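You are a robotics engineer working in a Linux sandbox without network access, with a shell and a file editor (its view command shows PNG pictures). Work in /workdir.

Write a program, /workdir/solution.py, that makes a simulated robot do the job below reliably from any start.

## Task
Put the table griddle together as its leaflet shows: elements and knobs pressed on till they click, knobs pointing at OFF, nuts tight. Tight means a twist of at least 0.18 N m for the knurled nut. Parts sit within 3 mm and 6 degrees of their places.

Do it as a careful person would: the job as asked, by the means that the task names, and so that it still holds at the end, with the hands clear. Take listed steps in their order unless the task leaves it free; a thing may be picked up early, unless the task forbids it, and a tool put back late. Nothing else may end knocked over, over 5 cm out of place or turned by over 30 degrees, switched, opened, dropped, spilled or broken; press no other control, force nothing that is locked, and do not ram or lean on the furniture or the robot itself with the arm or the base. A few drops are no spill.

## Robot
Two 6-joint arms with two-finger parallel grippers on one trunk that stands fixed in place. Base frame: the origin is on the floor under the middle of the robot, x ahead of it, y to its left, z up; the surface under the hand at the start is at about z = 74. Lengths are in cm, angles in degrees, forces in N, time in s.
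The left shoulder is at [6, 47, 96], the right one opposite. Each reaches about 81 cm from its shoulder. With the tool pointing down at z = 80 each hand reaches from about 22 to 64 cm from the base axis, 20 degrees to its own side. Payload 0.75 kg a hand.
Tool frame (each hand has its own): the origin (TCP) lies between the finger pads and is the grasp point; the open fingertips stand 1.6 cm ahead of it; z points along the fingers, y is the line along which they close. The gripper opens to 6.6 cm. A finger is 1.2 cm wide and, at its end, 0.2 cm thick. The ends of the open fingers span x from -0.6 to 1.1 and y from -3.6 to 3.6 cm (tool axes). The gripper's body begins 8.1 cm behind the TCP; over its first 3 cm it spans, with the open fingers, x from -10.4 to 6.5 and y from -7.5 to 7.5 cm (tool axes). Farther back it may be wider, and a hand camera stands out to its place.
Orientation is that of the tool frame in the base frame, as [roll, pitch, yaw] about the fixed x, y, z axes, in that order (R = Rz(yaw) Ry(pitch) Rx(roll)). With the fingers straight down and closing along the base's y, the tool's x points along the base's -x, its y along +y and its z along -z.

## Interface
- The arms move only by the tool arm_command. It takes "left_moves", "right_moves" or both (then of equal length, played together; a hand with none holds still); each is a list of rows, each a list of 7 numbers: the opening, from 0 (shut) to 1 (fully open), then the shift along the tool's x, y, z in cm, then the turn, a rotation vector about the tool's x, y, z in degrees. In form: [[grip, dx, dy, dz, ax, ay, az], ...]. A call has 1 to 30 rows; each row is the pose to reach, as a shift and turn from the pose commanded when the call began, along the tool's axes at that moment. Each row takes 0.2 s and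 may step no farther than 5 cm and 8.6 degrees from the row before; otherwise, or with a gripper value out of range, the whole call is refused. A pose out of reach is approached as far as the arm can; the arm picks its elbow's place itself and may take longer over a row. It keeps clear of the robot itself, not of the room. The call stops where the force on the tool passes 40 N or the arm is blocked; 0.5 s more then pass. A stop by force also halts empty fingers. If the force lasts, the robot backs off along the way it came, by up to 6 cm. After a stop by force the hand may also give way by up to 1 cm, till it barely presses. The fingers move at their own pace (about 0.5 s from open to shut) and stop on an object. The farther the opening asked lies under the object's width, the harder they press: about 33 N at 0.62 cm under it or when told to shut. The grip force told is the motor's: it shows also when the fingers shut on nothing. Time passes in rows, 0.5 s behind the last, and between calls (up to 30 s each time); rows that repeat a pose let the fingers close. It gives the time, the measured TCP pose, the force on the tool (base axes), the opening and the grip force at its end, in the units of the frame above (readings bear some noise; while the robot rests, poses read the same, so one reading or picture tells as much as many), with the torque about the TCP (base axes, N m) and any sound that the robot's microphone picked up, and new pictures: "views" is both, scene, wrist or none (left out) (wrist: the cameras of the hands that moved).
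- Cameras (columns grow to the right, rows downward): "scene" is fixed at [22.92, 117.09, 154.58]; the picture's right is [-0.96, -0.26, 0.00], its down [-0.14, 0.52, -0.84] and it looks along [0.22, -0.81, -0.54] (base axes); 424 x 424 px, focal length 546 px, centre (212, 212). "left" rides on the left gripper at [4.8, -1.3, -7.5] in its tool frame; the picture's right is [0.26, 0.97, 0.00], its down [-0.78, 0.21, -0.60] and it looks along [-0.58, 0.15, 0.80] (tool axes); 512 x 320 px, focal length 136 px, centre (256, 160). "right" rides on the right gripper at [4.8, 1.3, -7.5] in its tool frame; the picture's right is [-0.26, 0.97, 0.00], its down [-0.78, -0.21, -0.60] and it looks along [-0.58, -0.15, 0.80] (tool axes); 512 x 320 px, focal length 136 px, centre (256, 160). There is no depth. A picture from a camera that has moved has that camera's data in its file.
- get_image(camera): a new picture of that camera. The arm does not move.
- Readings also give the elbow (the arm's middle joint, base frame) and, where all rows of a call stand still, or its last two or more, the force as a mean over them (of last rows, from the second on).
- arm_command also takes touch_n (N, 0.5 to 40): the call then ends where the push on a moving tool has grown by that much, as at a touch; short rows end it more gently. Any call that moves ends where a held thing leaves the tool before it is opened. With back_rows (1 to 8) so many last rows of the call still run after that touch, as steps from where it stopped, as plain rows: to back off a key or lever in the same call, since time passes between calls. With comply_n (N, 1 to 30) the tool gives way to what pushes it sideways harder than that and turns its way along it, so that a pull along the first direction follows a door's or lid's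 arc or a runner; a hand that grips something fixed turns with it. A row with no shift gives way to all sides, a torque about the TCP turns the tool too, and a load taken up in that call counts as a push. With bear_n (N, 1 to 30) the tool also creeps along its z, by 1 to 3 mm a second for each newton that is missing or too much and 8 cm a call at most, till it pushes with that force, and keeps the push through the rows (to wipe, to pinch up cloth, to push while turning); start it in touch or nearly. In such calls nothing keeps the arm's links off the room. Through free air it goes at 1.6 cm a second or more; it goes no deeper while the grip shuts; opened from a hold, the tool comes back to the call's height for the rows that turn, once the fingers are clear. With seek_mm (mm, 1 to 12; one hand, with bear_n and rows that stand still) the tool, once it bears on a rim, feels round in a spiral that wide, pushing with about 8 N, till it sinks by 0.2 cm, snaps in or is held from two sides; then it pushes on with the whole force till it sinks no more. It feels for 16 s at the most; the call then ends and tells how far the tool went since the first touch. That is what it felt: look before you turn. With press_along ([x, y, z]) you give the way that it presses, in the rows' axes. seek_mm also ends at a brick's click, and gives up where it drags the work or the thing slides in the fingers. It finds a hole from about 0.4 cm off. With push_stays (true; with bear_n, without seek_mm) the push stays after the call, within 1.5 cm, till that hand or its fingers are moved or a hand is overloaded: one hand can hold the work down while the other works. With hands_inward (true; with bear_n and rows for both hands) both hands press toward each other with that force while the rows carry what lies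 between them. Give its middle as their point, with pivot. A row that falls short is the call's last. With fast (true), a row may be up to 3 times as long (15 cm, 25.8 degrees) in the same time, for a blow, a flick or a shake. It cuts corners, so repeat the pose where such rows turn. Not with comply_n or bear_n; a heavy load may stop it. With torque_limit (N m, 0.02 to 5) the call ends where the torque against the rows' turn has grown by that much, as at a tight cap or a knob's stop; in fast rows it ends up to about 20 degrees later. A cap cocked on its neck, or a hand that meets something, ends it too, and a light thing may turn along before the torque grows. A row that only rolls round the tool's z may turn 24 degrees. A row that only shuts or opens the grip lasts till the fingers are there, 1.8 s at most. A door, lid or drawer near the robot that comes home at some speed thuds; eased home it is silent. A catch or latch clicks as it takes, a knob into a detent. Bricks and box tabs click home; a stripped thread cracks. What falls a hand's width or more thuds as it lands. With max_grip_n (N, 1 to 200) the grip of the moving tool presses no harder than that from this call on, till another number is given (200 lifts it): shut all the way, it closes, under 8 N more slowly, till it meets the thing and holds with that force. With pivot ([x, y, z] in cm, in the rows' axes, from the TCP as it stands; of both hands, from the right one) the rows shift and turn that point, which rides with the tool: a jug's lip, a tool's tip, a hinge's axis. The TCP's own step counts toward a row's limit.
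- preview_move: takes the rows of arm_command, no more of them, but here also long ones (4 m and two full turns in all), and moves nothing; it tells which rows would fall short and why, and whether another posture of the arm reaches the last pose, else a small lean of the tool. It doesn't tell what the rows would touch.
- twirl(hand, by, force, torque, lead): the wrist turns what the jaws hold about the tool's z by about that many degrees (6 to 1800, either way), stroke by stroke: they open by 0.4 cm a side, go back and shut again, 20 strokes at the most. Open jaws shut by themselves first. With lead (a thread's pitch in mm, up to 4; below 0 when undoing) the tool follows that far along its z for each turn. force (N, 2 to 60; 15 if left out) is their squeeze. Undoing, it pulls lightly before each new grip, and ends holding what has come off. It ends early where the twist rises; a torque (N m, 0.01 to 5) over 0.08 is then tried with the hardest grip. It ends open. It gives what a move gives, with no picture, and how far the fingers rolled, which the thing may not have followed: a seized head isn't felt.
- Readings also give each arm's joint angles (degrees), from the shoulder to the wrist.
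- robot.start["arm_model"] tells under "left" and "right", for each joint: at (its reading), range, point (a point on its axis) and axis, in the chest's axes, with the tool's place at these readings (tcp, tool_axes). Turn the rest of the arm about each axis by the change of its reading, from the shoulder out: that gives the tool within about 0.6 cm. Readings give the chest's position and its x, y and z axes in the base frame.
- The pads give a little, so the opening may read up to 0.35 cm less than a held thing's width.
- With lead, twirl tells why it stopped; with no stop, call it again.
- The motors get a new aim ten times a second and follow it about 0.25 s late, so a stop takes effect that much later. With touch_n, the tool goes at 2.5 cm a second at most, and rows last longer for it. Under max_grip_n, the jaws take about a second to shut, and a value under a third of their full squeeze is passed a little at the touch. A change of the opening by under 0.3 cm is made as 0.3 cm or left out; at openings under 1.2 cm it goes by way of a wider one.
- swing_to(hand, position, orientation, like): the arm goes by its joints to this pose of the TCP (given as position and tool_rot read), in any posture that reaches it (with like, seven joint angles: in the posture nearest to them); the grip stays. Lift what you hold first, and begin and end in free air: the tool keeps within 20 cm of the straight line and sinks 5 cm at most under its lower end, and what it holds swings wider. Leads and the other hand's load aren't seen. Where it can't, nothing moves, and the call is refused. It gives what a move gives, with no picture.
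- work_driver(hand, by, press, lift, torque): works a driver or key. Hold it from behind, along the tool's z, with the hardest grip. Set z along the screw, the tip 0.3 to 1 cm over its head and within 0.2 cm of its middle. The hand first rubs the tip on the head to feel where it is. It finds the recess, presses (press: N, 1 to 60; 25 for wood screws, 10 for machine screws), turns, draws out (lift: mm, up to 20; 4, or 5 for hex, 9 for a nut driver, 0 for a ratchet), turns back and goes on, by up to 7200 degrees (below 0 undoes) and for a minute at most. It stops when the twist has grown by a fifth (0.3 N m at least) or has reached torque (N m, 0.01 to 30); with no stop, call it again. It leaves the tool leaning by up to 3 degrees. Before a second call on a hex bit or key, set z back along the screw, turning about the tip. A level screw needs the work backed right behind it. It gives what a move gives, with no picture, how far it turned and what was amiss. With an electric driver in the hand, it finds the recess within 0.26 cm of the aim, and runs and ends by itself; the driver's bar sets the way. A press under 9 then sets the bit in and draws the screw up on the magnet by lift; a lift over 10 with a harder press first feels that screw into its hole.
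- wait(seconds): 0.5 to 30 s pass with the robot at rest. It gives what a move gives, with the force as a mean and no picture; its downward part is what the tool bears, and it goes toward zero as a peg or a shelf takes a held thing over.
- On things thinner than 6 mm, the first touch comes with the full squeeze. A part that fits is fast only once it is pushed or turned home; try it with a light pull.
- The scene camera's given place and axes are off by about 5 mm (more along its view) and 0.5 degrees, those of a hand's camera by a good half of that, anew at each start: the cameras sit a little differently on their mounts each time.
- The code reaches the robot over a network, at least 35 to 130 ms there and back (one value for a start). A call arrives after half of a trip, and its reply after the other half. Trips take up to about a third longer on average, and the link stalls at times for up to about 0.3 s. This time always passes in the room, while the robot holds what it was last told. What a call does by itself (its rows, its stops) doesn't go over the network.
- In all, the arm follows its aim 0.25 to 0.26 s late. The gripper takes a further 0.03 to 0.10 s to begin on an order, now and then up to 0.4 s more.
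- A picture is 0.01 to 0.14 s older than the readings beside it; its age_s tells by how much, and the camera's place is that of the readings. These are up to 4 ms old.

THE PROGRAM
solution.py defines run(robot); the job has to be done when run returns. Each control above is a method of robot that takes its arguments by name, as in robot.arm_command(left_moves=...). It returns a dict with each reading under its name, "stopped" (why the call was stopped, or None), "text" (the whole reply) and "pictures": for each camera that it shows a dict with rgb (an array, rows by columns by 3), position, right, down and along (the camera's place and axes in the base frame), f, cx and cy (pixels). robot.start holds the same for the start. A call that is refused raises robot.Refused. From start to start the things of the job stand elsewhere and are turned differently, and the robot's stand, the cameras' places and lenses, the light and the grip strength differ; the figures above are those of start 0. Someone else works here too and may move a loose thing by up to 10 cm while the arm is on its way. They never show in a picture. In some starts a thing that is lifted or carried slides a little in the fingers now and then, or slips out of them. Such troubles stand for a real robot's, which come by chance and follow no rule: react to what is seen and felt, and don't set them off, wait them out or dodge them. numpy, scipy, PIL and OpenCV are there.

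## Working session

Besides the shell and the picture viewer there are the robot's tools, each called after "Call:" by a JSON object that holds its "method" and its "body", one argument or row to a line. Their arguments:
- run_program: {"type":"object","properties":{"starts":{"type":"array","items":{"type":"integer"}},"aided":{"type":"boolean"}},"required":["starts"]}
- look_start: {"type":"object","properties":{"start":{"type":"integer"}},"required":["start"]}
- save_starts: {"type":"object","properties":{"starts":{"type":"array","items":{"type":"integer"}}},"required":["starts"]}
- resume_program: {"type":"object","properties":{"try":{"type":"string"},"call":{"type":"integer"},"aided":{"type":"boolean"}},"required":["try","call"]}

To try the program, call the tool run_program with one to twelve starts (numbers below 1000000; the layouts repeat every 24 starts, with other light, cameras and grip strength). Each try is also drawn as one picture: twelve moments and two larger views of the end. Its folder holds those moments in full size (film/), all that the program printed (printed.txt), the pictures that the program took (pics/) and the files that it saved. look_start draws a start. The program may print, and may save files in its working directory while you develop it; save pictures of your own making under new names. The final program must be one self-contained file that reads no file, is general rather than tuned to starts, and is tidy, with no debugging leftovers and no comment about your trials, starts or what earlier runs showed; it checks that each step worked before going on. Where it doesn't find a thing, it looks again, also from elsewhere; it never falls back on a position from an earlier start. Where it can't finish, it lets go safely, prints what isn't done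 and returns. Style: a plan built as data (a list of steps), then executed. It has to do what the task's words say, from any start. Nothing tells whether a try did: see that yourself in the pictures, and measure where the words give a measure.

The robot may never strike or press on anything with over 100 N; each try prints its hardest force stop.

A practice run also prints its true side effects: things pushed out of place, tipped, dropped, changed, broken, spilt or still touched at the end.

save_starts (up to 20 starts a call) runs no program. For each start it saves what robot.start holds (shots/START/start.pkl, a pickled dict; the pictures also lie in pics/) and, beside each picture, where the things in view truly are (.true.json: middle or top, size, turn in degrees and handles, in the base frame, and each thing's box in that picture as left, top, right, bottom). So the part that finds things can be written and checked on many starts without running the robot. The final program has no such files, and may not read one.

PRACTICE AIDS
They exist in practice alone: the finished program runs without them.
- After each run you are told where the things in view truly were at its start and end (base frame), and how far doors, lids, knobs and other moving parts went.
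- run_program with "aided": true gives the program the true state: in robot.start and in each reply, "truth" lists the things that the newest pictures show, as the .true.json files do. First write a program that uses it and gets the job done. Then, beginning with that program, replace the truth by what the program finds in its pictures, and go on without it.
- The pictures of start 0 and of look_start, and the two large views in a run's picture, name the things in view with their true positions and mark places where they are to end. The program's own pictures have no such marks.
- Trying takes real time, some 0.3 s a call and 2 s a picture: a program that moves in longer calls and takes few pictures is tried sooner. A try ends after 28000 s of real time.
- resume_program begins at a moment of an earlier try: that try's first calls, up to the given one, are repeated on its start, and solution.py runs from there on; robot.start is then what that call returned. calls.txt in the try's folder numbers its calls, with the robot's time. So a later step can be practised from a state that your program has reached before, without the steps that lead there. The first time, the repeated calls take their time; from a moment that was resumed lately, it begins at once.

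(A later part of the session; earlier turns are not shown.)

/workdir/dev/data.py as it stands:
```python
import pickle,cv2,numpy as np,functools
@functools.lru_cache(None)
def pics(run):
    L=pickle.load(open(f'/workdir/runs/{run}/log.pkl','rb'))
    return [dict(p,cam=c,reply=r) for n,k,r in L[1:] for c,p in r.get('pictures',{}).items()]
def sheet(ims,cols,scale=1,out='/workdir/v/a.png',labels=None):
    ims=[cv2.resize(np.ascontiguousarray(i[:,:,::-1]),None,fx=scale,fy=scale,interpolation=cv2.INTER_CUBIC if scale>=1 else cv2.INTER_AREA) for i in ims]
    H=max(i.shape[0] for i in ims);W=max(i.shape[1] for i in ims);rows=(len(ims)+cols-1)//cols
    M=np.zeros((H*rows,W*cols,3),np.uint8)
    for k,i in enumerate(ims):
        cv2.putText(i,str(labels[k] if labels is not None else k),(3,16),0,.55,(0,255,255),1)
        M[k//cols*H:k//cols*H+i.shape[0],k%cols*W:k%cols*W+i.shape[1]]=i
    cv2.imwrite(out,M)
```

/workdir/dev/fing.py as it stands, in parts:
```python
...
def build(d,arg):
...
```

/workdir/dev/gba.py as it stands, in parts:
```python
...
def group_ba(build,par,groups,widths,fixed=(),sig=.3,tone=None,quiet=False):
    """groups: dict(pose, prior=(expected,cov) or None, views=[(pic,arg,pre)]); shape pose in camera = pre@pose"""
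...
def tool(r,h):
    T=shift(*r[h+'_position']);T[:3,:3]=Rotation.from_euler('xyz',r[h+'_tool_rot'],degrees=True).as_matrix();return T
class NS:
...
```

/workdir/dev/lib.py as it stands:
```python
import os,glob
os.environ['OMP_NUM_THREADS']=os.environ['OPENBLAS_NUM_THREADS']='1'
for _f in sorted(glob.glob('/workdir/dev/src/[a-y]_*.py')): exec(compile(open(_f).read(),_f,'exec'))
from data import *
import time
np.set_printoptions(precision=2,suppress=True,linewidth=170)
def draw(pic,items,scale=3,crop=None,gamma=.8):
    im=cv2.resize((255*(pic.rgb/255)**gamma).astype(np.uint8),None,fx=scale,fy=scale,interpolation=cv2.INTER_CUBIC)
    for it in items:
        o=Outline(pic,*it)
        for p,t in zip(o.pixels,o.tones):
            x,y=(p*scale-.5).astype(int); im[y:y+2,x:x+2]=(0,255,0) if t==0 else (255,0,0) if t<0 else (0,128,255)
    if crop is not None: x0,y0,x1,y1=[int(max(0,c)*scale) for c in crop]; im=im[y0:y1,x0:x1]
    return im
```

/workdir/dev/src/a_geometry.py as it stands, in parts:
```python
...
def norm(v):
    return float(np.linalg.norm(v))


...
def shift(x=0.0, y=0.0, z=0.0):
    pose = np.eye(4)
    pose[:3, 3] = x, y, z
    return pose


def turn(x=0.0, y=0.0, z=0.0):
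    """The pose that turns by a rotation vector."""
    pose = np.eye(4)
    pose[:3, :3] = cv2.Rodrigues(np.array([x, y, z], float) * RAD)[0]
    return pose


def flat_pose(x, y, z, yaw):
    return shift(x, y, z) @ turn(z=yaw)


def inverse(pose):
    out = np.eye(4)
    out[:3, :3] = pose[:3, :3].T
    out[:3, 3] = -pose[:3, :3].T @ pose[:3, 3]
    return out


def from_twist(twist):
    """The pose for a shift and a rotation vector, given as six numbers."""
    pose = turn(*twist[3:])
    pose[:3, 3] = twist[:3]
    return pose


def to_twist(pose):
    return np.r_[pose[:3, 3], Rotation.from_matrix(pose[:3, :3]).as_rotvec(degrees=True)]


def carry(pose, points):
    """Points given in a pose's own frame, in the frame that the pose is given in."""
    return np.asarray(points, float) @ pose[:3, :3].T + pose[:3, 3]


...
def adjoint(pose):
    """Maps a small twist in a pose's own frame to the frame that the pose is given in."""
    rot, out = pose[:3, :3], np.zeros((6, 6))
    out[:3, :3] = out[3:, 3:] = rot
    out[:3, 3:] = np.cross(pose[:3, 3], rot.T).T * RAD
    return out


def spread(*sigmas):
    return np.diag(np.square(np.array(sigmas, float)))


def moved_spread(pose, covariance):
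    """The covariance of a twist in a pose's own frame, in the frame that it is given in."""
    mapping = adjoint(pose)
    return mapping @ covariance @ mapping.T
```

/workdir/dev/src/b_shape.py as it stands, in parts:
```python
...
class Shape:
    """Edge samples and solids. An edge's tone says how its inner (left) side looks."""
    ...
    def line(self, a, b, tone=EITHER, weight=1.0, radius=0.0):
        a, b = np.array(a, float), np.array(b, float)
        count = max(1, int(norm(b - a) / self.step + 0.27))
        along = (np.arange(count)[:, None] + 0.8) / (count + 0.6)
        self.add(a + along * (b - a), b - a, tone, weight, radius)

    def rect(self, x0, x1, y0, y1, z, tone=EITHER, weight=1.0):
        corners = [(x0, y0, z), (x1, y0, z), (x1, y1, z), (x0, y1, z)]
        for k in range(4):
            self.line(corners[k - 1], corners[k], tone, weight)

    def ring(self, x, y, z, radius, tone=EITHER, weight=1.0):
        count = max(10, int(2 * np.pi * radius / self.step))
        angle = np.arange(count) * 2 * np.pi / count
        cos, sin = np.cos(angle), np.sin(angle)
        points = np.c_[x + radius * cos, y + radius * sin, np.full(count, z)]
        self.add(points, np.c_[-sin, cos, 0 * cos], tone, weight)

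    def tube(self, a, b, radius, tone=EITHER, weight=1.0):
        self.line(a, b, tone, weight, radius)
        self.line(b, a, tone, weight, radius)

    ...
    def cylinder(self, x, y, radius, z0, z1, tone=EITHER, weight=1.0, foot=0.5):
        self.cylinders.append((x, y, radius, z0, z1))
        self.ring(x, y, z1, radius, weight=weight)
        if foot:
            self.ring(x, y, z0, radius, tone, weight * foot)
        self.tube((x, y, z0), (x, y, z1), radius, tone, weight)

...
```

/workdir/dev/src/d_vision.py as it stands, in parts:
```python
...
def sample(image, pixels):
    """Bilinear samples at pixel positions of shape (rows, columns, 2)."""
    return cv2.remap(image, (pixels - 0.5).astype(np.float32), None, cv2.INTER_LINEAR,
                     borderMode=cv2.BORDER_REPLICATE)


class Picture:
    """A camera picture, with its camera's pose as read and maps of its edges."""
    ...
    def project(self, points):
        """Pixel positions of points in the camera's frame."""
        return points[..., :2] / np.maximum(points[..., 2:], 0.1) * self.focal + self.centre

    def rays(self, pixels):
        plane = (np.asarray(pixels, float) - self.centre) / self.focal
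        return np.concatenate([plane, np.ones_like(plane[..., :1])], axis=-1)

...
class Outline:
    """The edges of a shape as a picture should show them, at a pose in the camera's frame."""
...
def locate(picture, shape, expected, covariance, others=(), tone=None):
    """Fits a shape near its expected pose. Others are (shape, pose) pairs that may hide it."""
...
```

View /workdir/v/a.png

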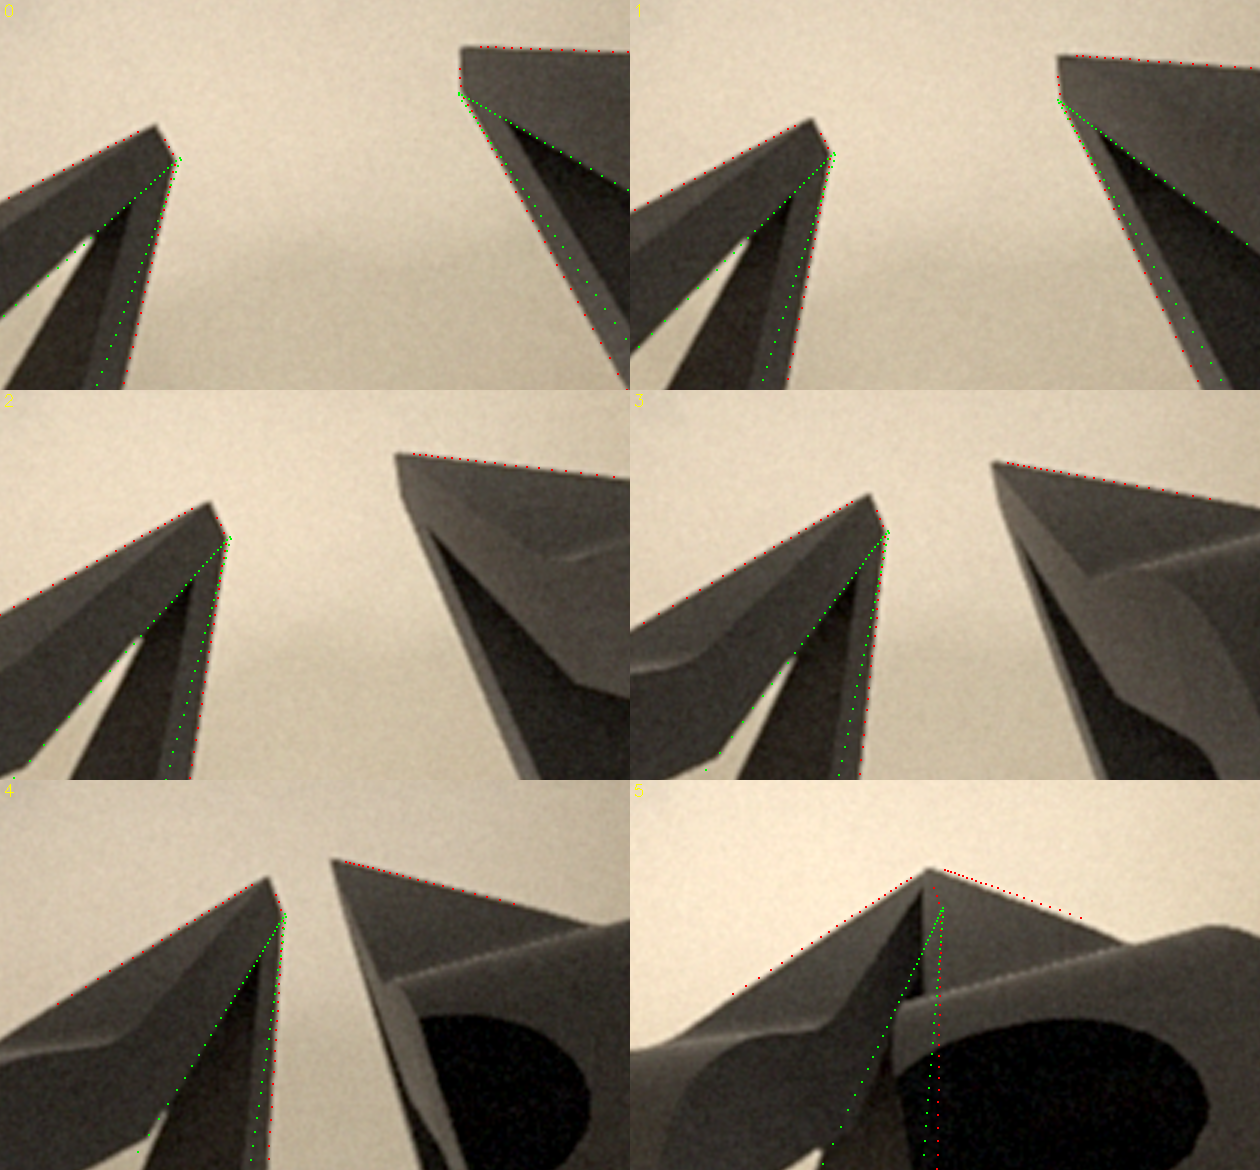

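```bash
cd /workdir/dev; cat > fing2.py <<'E'
from fing import *
par,poses=pickle.load(open('fing.pkl','rb'));par.update(rot=0,dz=0,dx=0,yx=0)
G=[];i=0
for run in ('005_start20','005_start16','005_start11','005_start18'):
  for h in ('left','right'):
    near=1 if h=='right' else -1
    P=[p for p in pics(run) if p['cam']==h][:6];pic=Picture(P[0]);M=inverse(tool(P[0]['reply'],h))@pic.pose
    cov=moved_spread(M,spread(.2,.2,.4,.2,.2,.2))
    G.append(dict(pose=poses[i],prior=(inverse(M),cov),views=[(Picture(p),(p['reply'][h+'_grip_width'],near)) for p in P[:5]],P=P,h=h,near=near));i+=1
g=G[1];C=inverse(g['pose']);pic=g['views'][0][0]
def bp(px,k):
    d=C[:3,:3]@pic.rays(px);o=C[:3,3];n=np.array([0,k,-par['yz']]);t=(3.3+par['y0']-n@o)/(n@d);return o+t*d
print(bp((320.7,141),1),bp((193.5,166.5),-1),bp((343/2.2,661/2.2),-1),bp((270/2.2,508/2.2),-1),bp((95/2.2,598/2.2),-1),bp((255/2.2,442/2.2),-1),bp((60/2.2,495/2.2),-1),bp((5/2.2,560/2.2),-1),bp((388/2.2,640/2.2),-1),bp((345/2.2,696/2.2),-1))
a=bp((193.5,166.5),-1);b=bp((343/2.2,661/2.2),-1);par.update(xh=a[0],zh=a[2],xe=a[0]+(b[0]-a[0])*(-6.3-a[2])/(b[2]-a[2]))
group_ba(build,par,G,[3,2,1.5,1,.8,.8],fixed=('rot','dz','dx','yx','zb'))
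for s in range(24):
    r=pickle.load(open(f'../shots/{s}/start.pkl','rb'))
    for h in ('left','right'):
        near=1 if h=='right' else -1;pic=Picture(r['pictures'][h]);M=inverse(tool(r,h))@pic.pose
        cov=moved_spread(M,spread(.2,.2,.4,.2,.2,.2));f=locate(pic,build(par,(6.6,near)),inverse(M),cov*1.5);f=locate(pic,build(par,(6.6,near)),f.pose,cov*.2)
        print(s,h,pic.focal,M[:3,3],round(f.quality,2),to_twist(inverse(M)@inverse(f.pose)));pic.maps={}
        G.append(dict(pose=f.pose,prior=(inverse(M),cov),views=[(pic,(6.6,near))]))
group_ba(build,par,G,[1,1,1,.8,.8,.8],fixed=('rot','dz','dx','yx','zb'))
E=np.array([to_twist(g['prior'][0]@inverse(g['pose'])) for g in G]);print(E[::2].mean(0),E[1::2].mean(0),E.std(0))
pickle.dump((par,[g['pose'] for g in G]),open('fing2.pkl','wb'))
E
python fing2.py | awk 'NR<=10 || NR>50'
```

```text
[ 0.52  3.51 -0.85] [ 0.5  -3.48 -0.58] [-1.42 -4.01 -5.76] [ 1.29 -3.89 -4.57] [ 2.07 -4.01 -5.77] [ 2.11 -3.83 -4.04] [ 2.97 -3.95 -5.22] [ 2.81 -4.   -5.69] [-2.3  -3.97 -5.37] [-1.81 -4.04 -6.11]
q 0.8407234978453542 rms 0.1880226106853669
zt=1.268?,zt2=1.272?,xa=0.129?,xb=0.801?,xc=-2.357?,xh=0.469?,zh=-0.516?,xe=-1.640?,xf=1.376?,y0=0.130,yz=-0.101,t0=0.215,xg=1.946?,yg=1.646,xo=1.087?
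0 left 135.8 [ 4.79 -1.28 -7.46] 0.71 [ 0.13  0.2  -0.49  0.08  0.03  0.07]
0 right 135.8 [ 4.78  1.18 -7.4 ] 0.79 [-0.11  0.32 -0.31 -0.22  0.12 -0.27]
1 left 135.8 [ 4.85 -1.27 -7.46] 0.7 [ 0.22  0.07 -0.2  -0.09  0.26  0.06]
1 right 135.8 [ 4.84  1.34 -7.4 ] 0.74 [-0.17  0.12 -0.53  0.11 -0.09  0.02]
2 left 135.8 [ 4.81 -1.28 -7.47] 0.7 [-0.23  0.08  0.08 -0.08 -0.08  0.18]
2 right 135.8 [ 4.92  1.32 -7.35] 0.72 [ 0.05  0.22 -0.4  -0.01 -0.09 -0.13]
3 left 135.8 [ 4.81 -1.27 -7.48] 0.73 [-0.1  -0.1  -0.35  0.07  0.16  0.07]
23 right 135.8 [ 4.85  1.15 -7.37] 0.8 [-0.1  -0.07 -0.46  0.15 -0.15  0.13]
q 0.7727530950857198 rms 0.20653472800052775
zt=1.497,zt2=1.495,xa=-0.041,xb=0.800?,xc=-2.558,xh=0.316,zh=-0.274,xe=-1.843,xf=1.270,y0=0.157,yz=-0.100,t0=0.289,xg=1.842,yg=1.710,xo=0.979
[ 0.02 -0.06  0.05 -0.02  0.04 -0.01] [ 0.05  0.05 -0.07  0.01 -0.01 -0.08] [0.16 0.18 0.38 0.17 0.16 0.18]
```

```bash
cd /workdir/dev; cat > t.py <<'E'
from lib import *
P=pics('004_start0')
sheet([(255*(P[i]['rgb'][0:170,130:390]/255)**.55).astype(np.uint8) for i in range(0,10)],3,2)
E
python t.py
```

```text
(no output)
```

View /workdir/v/a.png

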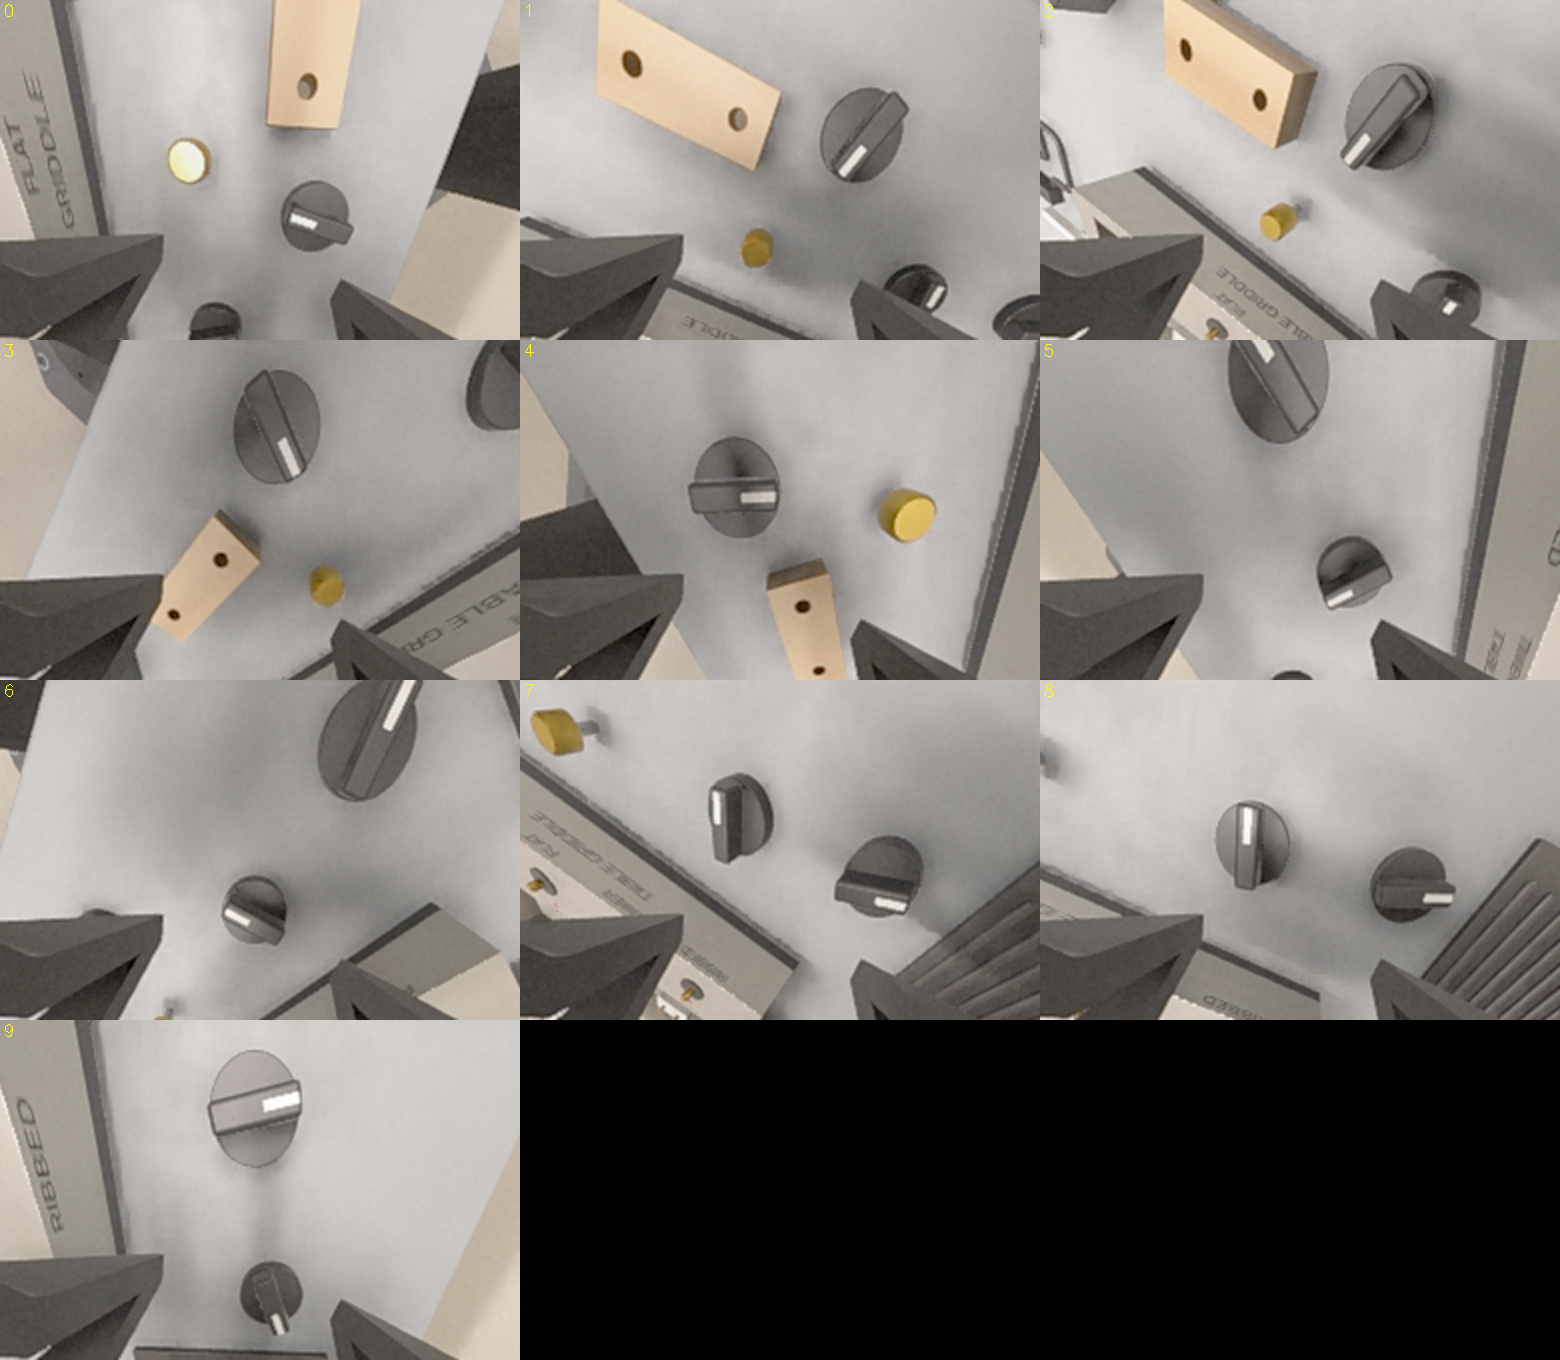

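```bash
cd /workdir/dev; cat > t.py <<'E'
from lib import *
import json
P=pics('004_start0')
I=[10,12,14,15,17,19,20,22,23,25,26,28,29,31,33,35]
sheet([(255*(P[i]['rgb'][0:170,110:410]/255)**.55).astype(np.uint8) for i in I],4,1.3,labels=I)
S={}
for f in glob.glob('../shots/*/pics/*.true.json'):
    for t in json.load(open(f))['things']: S.setdefault((t['name'],str(t.get('size'))),[]).append(t)
for k,v in sorted(S.items()): print(k,len(v),v[0].get('foot_top_z'),v[0].get('tilt'))
E
python t.py
```

```text
('ceramic rest', '[7.0, 1.4, 1.2]') 144 [74.0, 75.2] 0
('flat plate', '[12.3, 12.4, 2.6]') 72 [74.0, 76.6] 0
('grease cup', '[5.2, 3.4, 2.8]') 72 [74.0, 76.8] 0
('griddle base', '[35.2, 19.7, 7.0]') 72 [74.0, 81.0] 0
('heating element', '[9.1, 9.5, 1.6]') 144 [73.9, 75.5] 0
('knurled nut', '[2.6, 2.6, 1.3]') 72 [74.0, 75.3] 0
('lock pin', '[1.6, 1.6, 3.1]') 144 [74.0, 77.1] 0
('long splash guard', '[25.0, 0.3, 6.2]') 72 [74.6, 80.8] 2
('ribbed plate', '[12.3, 12.4, 2.6]') 72 [74.0, 76.6] 0
('short splash guard', '[12.0, 0.3, 6.2]') 144 [74.6, 80.8] 2
('side handle', '[3.4, 9.6, 1.4]') 144 [74.0, 75.4] 0
```

View /workdir/v/a.png

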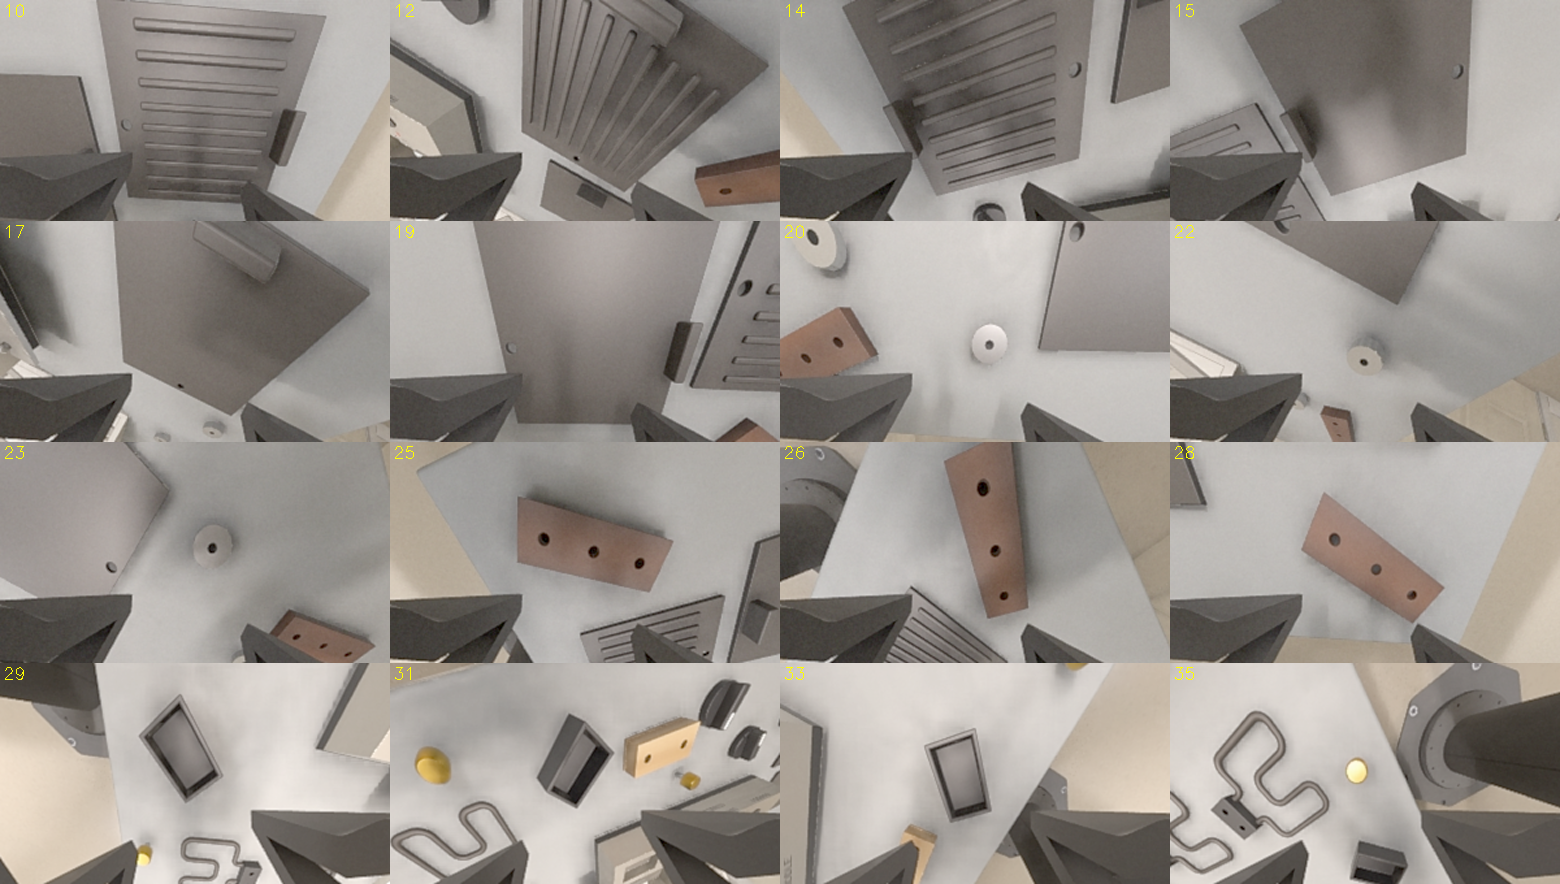

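```bash
cd /workdir/dev; cat > src/e_kinematics.py <<'E'
# --------------------------------------------------------------------------------------
# Kinematics. The joints are waist, shoulder, elbow, forearm roll, wrist and hand roll.
# --------------------------------------------------------------------------------------

HANDS = ("left", "right")
SHOULDERS = {"left": np.array([6.0, 47.0, 96.0]), "right": np.array([6.0, -47.0, 96.0])}
UPPER_ARM, FOREARM, HAND_LENGTH = np.array([5.955, 0.0, 30.0]), 30.0, 19.975
LINKS = np.array([0 * UP, 0 * UP, UPPER_ARM, FOREARM * UP, 0 * UP, HAND_LENGTH * UP])
AXES = (2, 1, 1, 2, 1, 2)
JOINT_LOW = np.array([-120.0, -60.0, 22.0, -100.0, 8.0, -172.0])
JOINT_HIGH = np.array([120.0, 68.0, 150.0, 100.0, 122.0, 172.0])


def joint_frames(hand, joints):
    """The frames of the six joints; the last is that of the tool."""
    frames, pose = [], shift(*SHOULDERS[hand])
    for link, axis, angle in zip(LINKS, AXES, joints):
        pose = pose @ from_twist(np.r_[link, np.eye(3)[axis] * angle])
        frames.append(pose)
    return frames


def tool_pose(hand, joints):
    return joint_frames(hand, joints)[-1]


def jacobian(hand, joints):
    """The tool's twist, in its own frame, for one degree of each joint."""
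    frames = joint_frames(hand, joints)
    back = inverse(frames[-1])
    return np.array([adjoint(back @ frame)[:, 3 + axis] for frame, axis in zip(frames, AXES)]).T


def joints_for(hand, poses):
    """Joint angles, elbow up, for one tool pose or many. Too far off, the arm is straight."""
    wrist = poses[..., :3, 3] - HAND_LENGTH * poses[..., :3, 2] - SHOULDERS[hand]
    x, y, z = np.moveaxis(wrist, -1, 0)
    upper, crook = norm(UPPER_ARM), np.arctan2(UPPER_ARM[0], UPPER_ARM[2])
    span = np.clip(np.linalg.norm(wrist, axis=-1), 1.0, upper + FOREARM - 1e-6)
    waist = np.arctan2(y, x)
    shoulder = (np.arctan2(np.hypot(x, y), z) - crook
                - np.arccos((upper ** 2 + span ** 2 - FOREARM ** 2) / (2 * upper * span)))
    elbow = crook + np.arccos((span ** 2 - upper ** 2 - FOREARM ** 2) / (2 * upper * FOREARM))
    forearm = Rotation.from_euler("ZY", np.stack([waist, shoulder + elbow], axis=-1)).as_matrix()
    rest = np.swapaxes(forearm, -1, -2) @ poses[..., :3, :3]
    return np.stack([waist, shoulder, elbow, np.arctan2(rest[..., 1, 2], rest[..., 0, 2]),
                     np.arccos(np.clip(rest[..., 2, 2], -1, 1)),
                     np.arctan2(rest[..., 2, 1], -rest[..., 2, 0])], axis=-1) / RAD


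def joint_margin(joints):
    """How many degrees the joints stay inside their working ranges."""
    return np.minimum(joints - JOINT_LOW, JOINT_HIGH - joints).min(axis=-1)


@dataclass
class Calibration:
    """What an arm's joint readings are off by, and where its camera sits on the tool."""
    hand: str
    mount: np.ndarray
    offsets: np.ndarray = field(default_factory=lambda: np.zeros(6))

    def camera(self, joints):
        return tool_pose(self.hand, joints + self.offsets) @ self.mount


def calibrate(calibrations, sightings, landmarks):
    """Fits joint offsets and the poses of landmarks on the table to what the cameras saw.

    A sighting is (hand, joint readings, landmark number, fit). Returns each one's misfit.
    """
    size = 12 + 3 * len(landmarks)
    prior = np.r_[np.tile([2.0, 1.0, 1.0, 4.0, 2.0, 3.0], 2) ** -2, np.full(size - 12, 1e-6)]
    wobble = spread(0.05, 0.05, 0.05, 0.2, 0.2, 0.2)
    for tolerance in (50, 20, 8, 4, 3, 3):
        normal, pull, misfits = np.diag(prior), np.zeros(size), []
        pull[:12] = -prior[:12] * np.concatenate([calibrations[hand].offsets for hand in HANDS])
        for hand, joints, number, fit in sightings:
            known, column = calibrations[hand], 6 * HANDS.index(hand)
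            error = to_twist(inverse(known.camera(joints)) @ landmarks[number] @ inverse(fit.pose))
            slope = np.zeros((6, size))
            slope[:, column:column + 6] = (adjoint(inverse(known.mount))
                                           @ jacobian(hand, joints + known.offsets))
            slope[:, 12 + 3 * number:15 + 3 * number] = -adjoint(fit.pose)[:, [0, 1, 5]]
            unsure = np.linalg.inv(fit.information + 1e-3 * np.eye(6))
            weight = np.linalg.inv(moved_spread(fit.pose, unsure) + wobble)
            misfits.append(np.sqrt(error @ weight @ error))
            weight /= 1 + (misfits[-1] / tolerance) ** 4
            normal += slope.T @ weight @ slope
            pull += slope.T @ weight @ error
        step = np.linalg.solve(normal, pull)
        for hand, change in zip(HANDS, step[:12].reshape(2, 6)):
            calibrations[hand].offsets = calibrations[hand].offsets + change
        for number, (x, y, yaw) in enumerate(step[12:].reshape(-1, 3)):
            landmarks[number] = landmarks[number] @ flat_pose(x, y, 0, yaw)
    return np.array(misfits)
E
cat > t.py <<'E'
from gba import *
r=pickle.load(open('../shots/0/start.pkl','rb'))
for j in r['arm_model']['left']['joints'] if 'joints' in r['arm_model']['left'] else [r['arm_model']['left']]: print(j)
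for h in HANDS:
    T=tool(r,h);q=joints_for(h,T);print(q,r[h+'_joint angles'],np.abs(tool_pose(h,q)-T).max())
import base0
for z in (75.8,78,82,88):
  print(z,[(rr,joints_for('left',shift(6+rr,47,z)@turn(y=180))[[1,2]].round(0).tolist()) for rr in (50,54,56,57,58,59,60)])
print([ (s,pickle.load(open(f'../shots/{s}/start.pkl','rb'))['chest position']) for s in range(0,24,5)])
E
python t.py
```

```text
{'at': [51.18, 12.63, 0.0, 82.98, 0.01, 85.28, 50.98], 'range': [[-175.0, 175.0], [-104.0, 70.0], [0.0, 0.0], [2.0, 178.0], [-175.0, 175.0], [-105.0, 126.0], [-175.0, 175.0]], 'point': [[6.0, 47.0, -4.8], [6.0, 47.0, 0.0], [6.0, 47.0, 0.0], [13.76, 37.36, 27.97], [26.23, 21.85, 26.01], [32.47, 14.1, 25.04], [32.37, 14.22, 14.56]], 'axis': [[0.0, 0.0, -1.0], [0.7791, 0.6269, 0.0], [0.0, 0.0, 0.0], [0.7791, 0.6269, 0.0], [-0.6238, 0.7754, 0.0978], [0.7791, 0.6269, -0.0003], [0.01, -0.012, 0.9999]], 'slides': [False, False, False, False, False, False, False], 'tcp': [32.28, 14.34, 5.06], 'tool_axes': [[-1.0, 0.0027, 0.0092], [0.0028, 0.9999, 0.012], [-0.0092, 0.012, -0.9999]]}
[-51.23  12.64  82.98   0.05  85.24 -51.03] [51.2, 12.6, 0.0, 83.0, 0.0, 85.3, 51.0] 1.6696713456276768e-16
[60.81 17.93 83.15 -0.05 79.81 60.51] [60.8, 17.9, 0.0, 83.1, 0.0, 79.9, 60.4] 7.105427357601002e-15
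75.8 [(50, [45.0, 80.0]), (54, [52.0, 65.0]), (56, [57.0, 56.0]), (57, [59.0, 51.0]), (58, [62.0, 45.0]), (59, [66.0, 37.0]), (60, [71.0, 27.0])]
78 [(50, [43.0, 80.0]), (54, [50.0, 65.0]), (56, [55.0, 56.0]), (57, [57.0, 51.0]), (58, [60.0, 45.0]), (59, [64.0, 37.0]), (60, [69.0, 27.0])]
82 [(50, [39.0, 79.0]), (54, [46.0, 64.0]), (56, [51.0, 54.0]), (57, [54.0, 49.0]), (58, [57.0, 43.0]), (59, [61.0, 35.0]), (60, [68.0, 22.0])]
88 [(50, [34.0, 75.0]), (54, [42.0, 59.0]), (56, [48.0, 49.0]), (57, [51.0, 43.0]), (58, [55.0, 36.0]), (59, [61.0, 24.0]), (60, [67.0, 11.0])]
[(0, [-0.0, -0.01, 96.01]), (5, [-0.0, 0.01, 95.99]), (10, [-0.0, 0.0, 96.0]), (15, [0.02, 0.0, 96.01]), (20, [0.0, -0.0, 95.99])]
```

```bash
cd /workdir/dev; cat > src/c_hand.py <<'E'
# --------------------------------------------------------------------------------------
# The gripper's own shape, in the tool frame.
# --------------------------------------------------------------------------------------

TIP = 1.55


def on_finger(side, width, points):
    """Tool frame points from (x, distance behind the finger's inner face, z)."""
    x, depth, z = np.array(points, float).T
    return np.c_[x, side * (width / 2 + 0.162 - 0.1 * z + depth), z]


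def finger_shape(width, sides=(-1, 1)):
    """The finger edges that the hand's camera sees; of the given sides, the inner face too."""
    shape = Shape(step=0.2)
    for side in (-1, 1):
        edges = [((0.95, 0.289, 1.3), (1.81, 1.71, -2.95), DARK, 1)]
        if side in sides:
            edges += [((-2.59, 0, -5.45), (-0.07, 0, TIP), DARK, 1),
                      ((-0.07, 0, TIP), (0.8, 0, TIP), DARK, 2),
                      ((0.286, 0, -0.224), (-1.873, 0, -6.25), EITHER, 1),
                      ((0.286, 0, -0.224), (1.24, 0, -4.95), EITHER, 1)]
        for a, b, tone, weight in edges:
            shape.line(*on_finger(side, width, (a, b)[::-side]), tone, weight)
    return shape


FINGER_HULLS = (
    [(-0.07, 0, TIP), (0.9, 0, TIP), (0.9, 0.22, TIP), (-2.8, 0, -6), (2.4, 0, -6),
     (2.43, 2.73, -6), (-2.0, 2.73, -6)],
    [(x, depth, z) for depth in (0, 2.9) for x, z in
     ((1.95, -3.7), (2.8, -4.7), (3.0, -5.2), (2.9, -6.0), (2.7, -9), (-2, -9), (-2.6, -5.5))])


def finger_mask(picture, mount, width):
    """The pixels that the fingers cover."""
    mask = np.zeros(picture.covered.shape, np.uint8)
    for side, hull in itertools.product((-1, 1), FINGER_HULLS):
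        pixels = picture.project(carry(inverse(mount), on_finger(side, width, hull)))
        cv2.fillConvexPoly(mask, cv2.convexHull(pixels.astype(np.int32)), 1)
    return cv2.dilate(mask, np.ones((5, 5), np.uint8)) > 0


def finger_fit(picture, mount, width, sigma):
    """Fits the tool's pose in its camera's frame to the fingers in the picture."""
    sides = (-1, 1) if width > 5 else (-np.sign(mount[1, 3]),)
    doubt = moved_spread(mount, spread(0.2, 0.2, 0.45, 0.2, 0.2, 0.2)) * sigma ** 2
    return locate(picture, finger_shape(width, sides), inverse(mount), doubt)
E
cat > t.py <<'E'
from gba import *
ims=[]
for run,h in (('005_start20','right'),('005_start16','left')):
    P=[p for p in pics(run) if p['cam']==h][:6];pic=Picture(P[0]);M=inverse(tool(P[0]['reply'],h))@pic.pose
    for p in P:
        pic=Picture(p);w=p['reply'][h+'_grip_width'];f=finger_fit(pic,M,w,1.2);print(w,round(f.quality,2),to_twist(inverse(M)@inverse(f.pose)),f.pose[:3,3],np.sqrt(np.diag(f.covariance)))
        if w>6: M2=inverse(f.pose)
        if w>6 or w<3:
            m=finger_mask(pic,M2,w);im=(255*(pic.rgb/255)**.6).astype(np.uint8);im[m,0]=200;ims.append(im)
sheet(ims,4,.7)
E
python t.py
```

```text
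6.59 0.81 [ 0.09 -0.07  1.22 -0.02  0.25  0.07] [-0.17 -0.29  7.84] [0.01 0.01 0.02 0.11 0.12 0.1 ]
5.3 0.82 [ 0.09 -0.07  1.22 -0.01  0.23  0.09] [-0.17 -0.29  7.85] [0.01 0.01 0.02 0.1  0.13 0.11]
4.02 0.84 [ 0.1  -0.05  1.15  0.01  0.22  0.18] [-0.18 -0.3   7.92] [0.02 0.02 0.05 0.14 0.14 0.15]
2.61 0.84 [ 0.09 -0.06  1.2   0.08  0.18  0.13] [-0.16 -0.28  7.87] [0.02 0.02 0.06 0.13 0.15 0.16]
1.29 0.8 [ 0.08 -0.08  1.3   0.1   0.26  0.09] [-0.16 -0.26  7.77] [0.03 0.02 0.08 0.12 0.16 0.17]
0.0 0.38 [0.15 0.02 0.61 0.12 0.06 0.04] [-0.2  -0.36  8.46] [0.11 0.04 0.26 0.18 0.18 0.22]
6.59 0.8 [ 0.17  0.14  0.23 -0.01 -0.04  0.14] [-0.15 -0.58  8.74] [0.01 0.01 0.02 0.12 0.14 0.12]
5.29 0.8 [ 0.16  0.14  0.24 -0.02  0.    0.14] [-0.15 -0.58  8.73] [0.01 0.01 0.02 0.11 0.15 0.13]
4.0 0.84 [0.16 0.14 0.22 0.   0.03 0.11] [-0.15 -0.58  8.75] [0.02 0.02 0.07 0.15 0.16 0.16]
2.59 0.82 [0.17 0.12 0.32 0.03 0.02 0.14] [-0.16 -0.55  8.65] [0.03 0.02 0.08 0.14 0.16 0.17]
1.3 0.84 [ 0.18  0.09  0.4  -0.   -0.01  0.18] [-0.16 -0.53  8.57] [0.04 0.02 0.1  0.13 0.17 0.18]
0.0 0.49 [ 0.25  0.04  0.27 -0.13 -0.08 -0.13] [-0.22 -0.5   8.71] [0.09 0.02 0.2  0.16 0.19 0.2 ]
```

View /workdir/v/a.png

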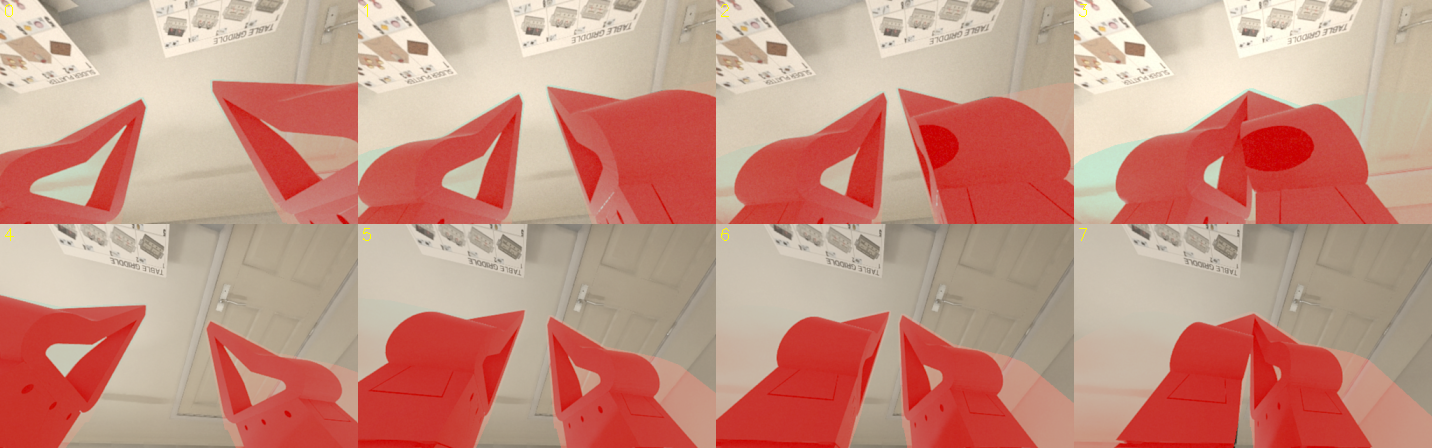

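```bash
cd /workdir/dev; cat > src/c_parts.py <<'E'
# --------------------------------------------------------------------------------------
# The griddle's parts. Each has its origin under its middle; the base's y runs to its rear.
# --------------------------------------------------------------------------------------

TABLE = 74.0
DECK, LEDGE, FLOOR, BRACKET = 5.9, 5.3, 2.35, 4.5
BAY, MIDDLE, STUD = 6.305, 2.05, 16.0
SPINDLES = ((2.1, -7.55), (-3.7, -7.55), (-9.5, -7.55))


def base_shape():
    shape = Shape(step=0.3)
    shape.rect(-14.1, 14.1, -9.85, 9.85, DECK)
    shape.rect(-14.1, 14.1, -9.85, 9.85, 1.7, BRIGHT)
    shape.rect(-12.6, 12.6, -4.255, 8.35, DECK)
    shape.rect(-12.6, 12.6, -3.65, 6.745, FLOOR, weight=0.5)
    shape.rect(-12.58, 12.58, 8.93, 9.28, DECK, DARK)
    shape.rect(7.31, 12.67, -8.845, -5.245, DECK)
    shape.rect(7.31, 12.67, -8.845, -5.245, 4.5, weight=0.5)
    for solid in ((-14.1, 14.1, -9.85, 9.85, 1.7, FLOOR), (-14.1, 14.1, -9.85, -4.255, 1.7, 4.5),
                  (-14.1, 7.31, -9.85, -4.255, 1.7, DECK), (6, 14.1, -9.85, -8.845, 1.7, DECK),
                  (6, 14.1, -5.245, -4.255, 1.7, DECK), (12.67, 14.1, -9.85, -4.255, 1.7, DECK),
                  (-14.1, 14.1, 8.35, 9.85, 1.7, DECK), (-14.1, 14.1, 6.745, 9.85, 1.7, LEDGE),
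                  (-14.1, 14.1, -4.8, -3.65, 1.7, LEDGE), (-0.107, 0.107, -4.255, 8.35, 1.7, 5.84)):
        shape.solid(*solid)
    for y in (-3.65, 6.745):
        shape.line((-12.6, y, LEDGE), (12.6, y, LEDGE))
    for side in (-1, 1):
        bay = side * BAY
        shape.solid(side * 12.6, side * 14.1, -5.0, 9.85, 1.7, DECK)
        shape.line((side * 0.107, -4.255, 5.84), (side * 0.107, 8.35, 5.84))
        shape.rect(*sorted((side * 13.17, side * 13.54)), -4.02, 8.12, DECK, DARK)
        shape.rect(bay - 3.65, bay + 3.65, -2.5, -0.68, 2.6, weight=0.3)
        shape.rect(bay - 3.83, bay + 3.83, -2.69, -0.49, 2.6, weight=0.3)
        shape.box(bay - 1.88, bay + 1.88, 4.06, 6.23, FLOOR, 3.5)
        shape.rect(bay - 0.35, bay + 0.35, 7.2, 7.9, LEDGE, DARK, 2)
        for end in (-1, 1):
            shape.cylinder(bay + end * 0.9, 5.155, 0.23, 3.5, 4.15, DARK, 0.6, 1)
            shape.cylinder(side * STUD, MIDDLE + end * 3.2, 0.29, BRACKET, 5.2, weight=0.5)
        shape.cylinder(side * STUD, MIDDLE, 0.3, BRACKET, 7.0, weight=0.5)
        shape.solid(side * 14.1, side * 17.55, -2.7, 6.8, 4.2, BRACKET)
        shape.line((side * 17.55, -2.7, BRACKET), (side * 17.55, 6.8, BRACKET))
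        for y in (-2.7, 6.8):
            shape.line((side * 14.1, y, BRACKET), (side * 17.55, y, BRACKET))
    for x, y in SPINDLES:
        shape.ring(x, y, 6.0, 0.915, DARK, 2)
        shape.rect(x - 0.13, x + 0.13, -5.7, -5.2, DECK, DARK)
        shape.cylinder(x, y, 0.3, DECK, 6.88, weight=0.5)
    return shape
E
cat > parts_ba.py <<'E'
from gba import *
import json
def plate(d,ribs):
    g=NS(d);s=Shape(DARK,.3);s.box(-g.w,g.w,-g.l,g.l,0,g.t,1);s.box(-g.tw,g.tw,g.t0,g.t1,g.t,g.h);s.ring(0,g.hy,g.t,g.hr,weight=1.5)
    if ribs:
        for k in range(-4,5): s.tube((k*g.p,g.r0,g.rz),(k*g.p,g.r1,g.rz),g.rr,weight=.2)
    return s
def handle(d,a=0):
    g=NS(d);s=Shape(DARK);s.box(-g.w,g.w,-g.l,g.l,0,g.h,1);s.ring(g.x,0,g.h,g.r)
    for k in (-1,1): s.ring(g.x,k*g.y,g.h,g.r2)
    return s
def block(d,a=0):
    g=NS(d);s=Shape();s.box(-g.w,g.w,-g.l,g.l,0,g.h,1)
    for k in (-1,1): s.ring(0,k*g.y,g.h,g.r,DARK)
    return s
def cup(d,a=0):
    g=NS(d);s=Shape(DARK,.2);s.box(-g.w,g.w,-g.l,g.l,0,g.h,1);s.rect(-g.w+g.t,g.w-g.t,-g.l+g.t,g.l-g.t,g.h);return s
def rest(d,a=0):
    g=NS(d);s=Shape(step=.2);s.box(-g.w,g.w,-g.l,g.l,0,g.h);return s
def pin(d,a=0):
    g=NS(d);s=Shape(step=.15);s.cylinder(0,0,g.r,g.z,g.h,foot=1);s.cylinder(0,0,g.s,g.z0,g.z,weight=.4);return s
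def nut(d,a=0):
    g=NS(d);s=Shape(step=.2);s.cylinder(0,0,g.r,0,g.h);s.ring(0,0,g.h,g.b,DARK,2);return s
def knob(d,a=0):
    g=NS(d);s=Shape(DARK,.2);s.cylinder(0,0,g.r,0,g.t,foot=1);s.box(-g.w,g.w,-g.l,g.l,g.t,g.h);s.rect(-g.pw,g.pw,g.p0,g.p1,g.ph,BRIGHT,2);return s
M={'flat plate':(lambda d,a=0:plate(d,0),dict(w=6.15,l=6.2,t=.6,tw=1.5,t0=-5.8,t1=-5,h=2.6,hy=5.5,hr=.4)),
'ribbed plate':(lambda d,a=0:plate(d,1),dict(w=6.15,l=6.2,t=.6,tw=1.5,t0=-5.8,t1=-5,h=2.6,hy=5.5,hr=.4,p=1.2,r0=-4.2,r1=4.4,rz=.6,rr=.2)),
'side handle':(handle,dict(w=1.7,l=4.8,h=1.4,x=0,y=3.2,r=.4,r2=.4)),'grease cup':(cup,dict(w=2.6,l=1.7,h=2.8,t=.2)),'ceramic rest':(rest,dict(w=3.5,l=.7,h=1.2)),
'lock pin':(pin,dict(r=.8,z=1.7,h=3.1,s=.28,z0=0)),'knurled nut':(nut,dict(r=1.3,h=1.3,b=.35)),'knob':(knob,dict(r=1.7,t=.7,w=.45,l=1.6,h=2.4,ph=2.4,pw=.18,p0=.4,p1=1.5)),'block':(block,dict(w=1.3,l=3.5,h=1.8,y=2.2,r=.38)),
'griddle base':(lambda d,a=0:base_shape(),{})}
TH=[(t['name'],flat_pose(*t['centre'][:2],74,t['yaw'])) for t in json.load(open('../shots/0/pics/000_scene.true.json'))['things']]
if __name__=='__main__':
    P=pics('004_start0');cal={}
    for h in HANDS:
        F=[]
        for p in [p for p in P if p['cam']==h][:8]:
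            pic=Picture(p);m=inverse(tool(p['reply'],h))@pic.pose;F.append(to_twist(inverse(m)@inverse(finger_fit(pic,m,6.6,1.2).pose)))
        print(np.std(F,0));cal[h]=Calibration(h,m@from_twist(np.median(F,0)))
    def PIC(p): pic=Picture(p);pic.covered=finger_mask(pic,cal[p['cam']].mount,6.6);return pic
    Q=[joints_for(p['cam'],tool(p['reply'],p['cam'])) for p in P]
    use=[(n,T) for n,T in TH if n in ('flat plate','ribbed plate','side handle','grease cup','griddle base','ceramic rest')];L=[T for n,T in use];S=[M[n][0](M[n][1]) for n,T in use]
    for sg in (1,.3):
        sight=[]
        for p,q in zip(P,Q):
            pic=PIC(p);C=cal[p['cam']].camera(q)
            for i,(T,s) in enumerate(zip(L,S)):
                e=inverse(C)@T
                if norm(e[:3,3])>(28 if i==0 else 19) or Outline(pic,s,e).share<(.3 if i==0 else .6): continue
                f=locate(pic,s,e,moved_spread(inverse(e)@shift(0,0,3),spread(.8,.8,.6,3,3,3))*sg**2)
                if f.quality>.62: sight.append((p['cam'],q,i,f))
        mis=calibrate(cal,sight,L);print(len(sight),np.percentile(mis,[25,50,75,90]),[c.offsets for c in cal.values()])
    for (n,T),l in zip(use,L): print(n,to_twist(inverse(T)@l)[[0,1,5]])
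    pickle.dump([(cal[p['cam']].camera(q),cal[p['cam']].mount) for p,q in zip(P,Q)],open('cams0.pkl','wb'))
E
time python parts_ba.py
```

```text
[0.03 0.02 0.01 0.03 0.02 0.06]
[0.06 0.07 0.04 0.07 0.06 0.07]
32 [1.13 2.36 4.59 6.24] [array([-1.98,  0.17, -0.51, -1.93, -1.93, -6.19]), array([ 1.42,  0.06, -0.  , -2.05,  0.83,  1.24])]
32 [1.   1.27 1.71 2.35] [array([-0.37,  0.14, -0.43, -1.99, -2.  , -6.25]), array([ 2.79, -0.01,  0.1 , -2.04,  0.74,  1.29])]
griddle base [ 1.2   0.03 -1.11]
grease cup [-1.91 -0.65  1.91]
ceramic rest [-1.68 -1.58  1.55]
ribbed plate [ 0.79  0.6  -0.85]
side handle [-0.16 -1.11 -1.61]
ceramic rest [-0.83  2.41  1.3 ]
flat plate [ 1.01  0.58 -1.07]
side handle [0. 0. 0.]
real	0m8.174s
user	0m7.311s
sys	0m0.852s
```

```bash
cd /workdir/dev; cat > t.py <<'E'
from parts_ba import *
P=pics('004_start0');CM=pickle.load(open('cams0.pkl','rb'))
def fix(h,C): a={'left':1.07,'right':-1.6}[h];S=shift(*SHOULDERS[h]);return S@turn(z=a)@inverse(S)@C
CM=[(fix(p['cam'],c),m) for p,(c,m) in zip(P,CM)];pickle.dump(CM,open('cams1.pkl','wb'))
E=[T for n,T in TH if n=='heating element'];ims=[]
for i,T in ((35,E[0]),(39,E[0]),(40,E[0]),(41,E[0]),(42,E[0]),(43,E[0])):
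    pic=Picture(P[i]);X,Y=np.meshgrid(np.arange(-6,6,.025),np.arange(6,-6,-.025));pts=np.stack([X,Y,X*0+.5],-1)
    im=(255*(sample(pic.rgb,pic.project(carry(inverse(CM[i][0])@T,pts)))/255)**.6).astype(np.uint8)
    im[::40]=im[::40]*.8;im[:,::40]=im[:,::40]*.8;im[240]=(255,0,0);im[:,240]=(255,0,0);ims.append(im)
sheet(ims,3,1)
E
python t.py
```

```text
(no output)
```

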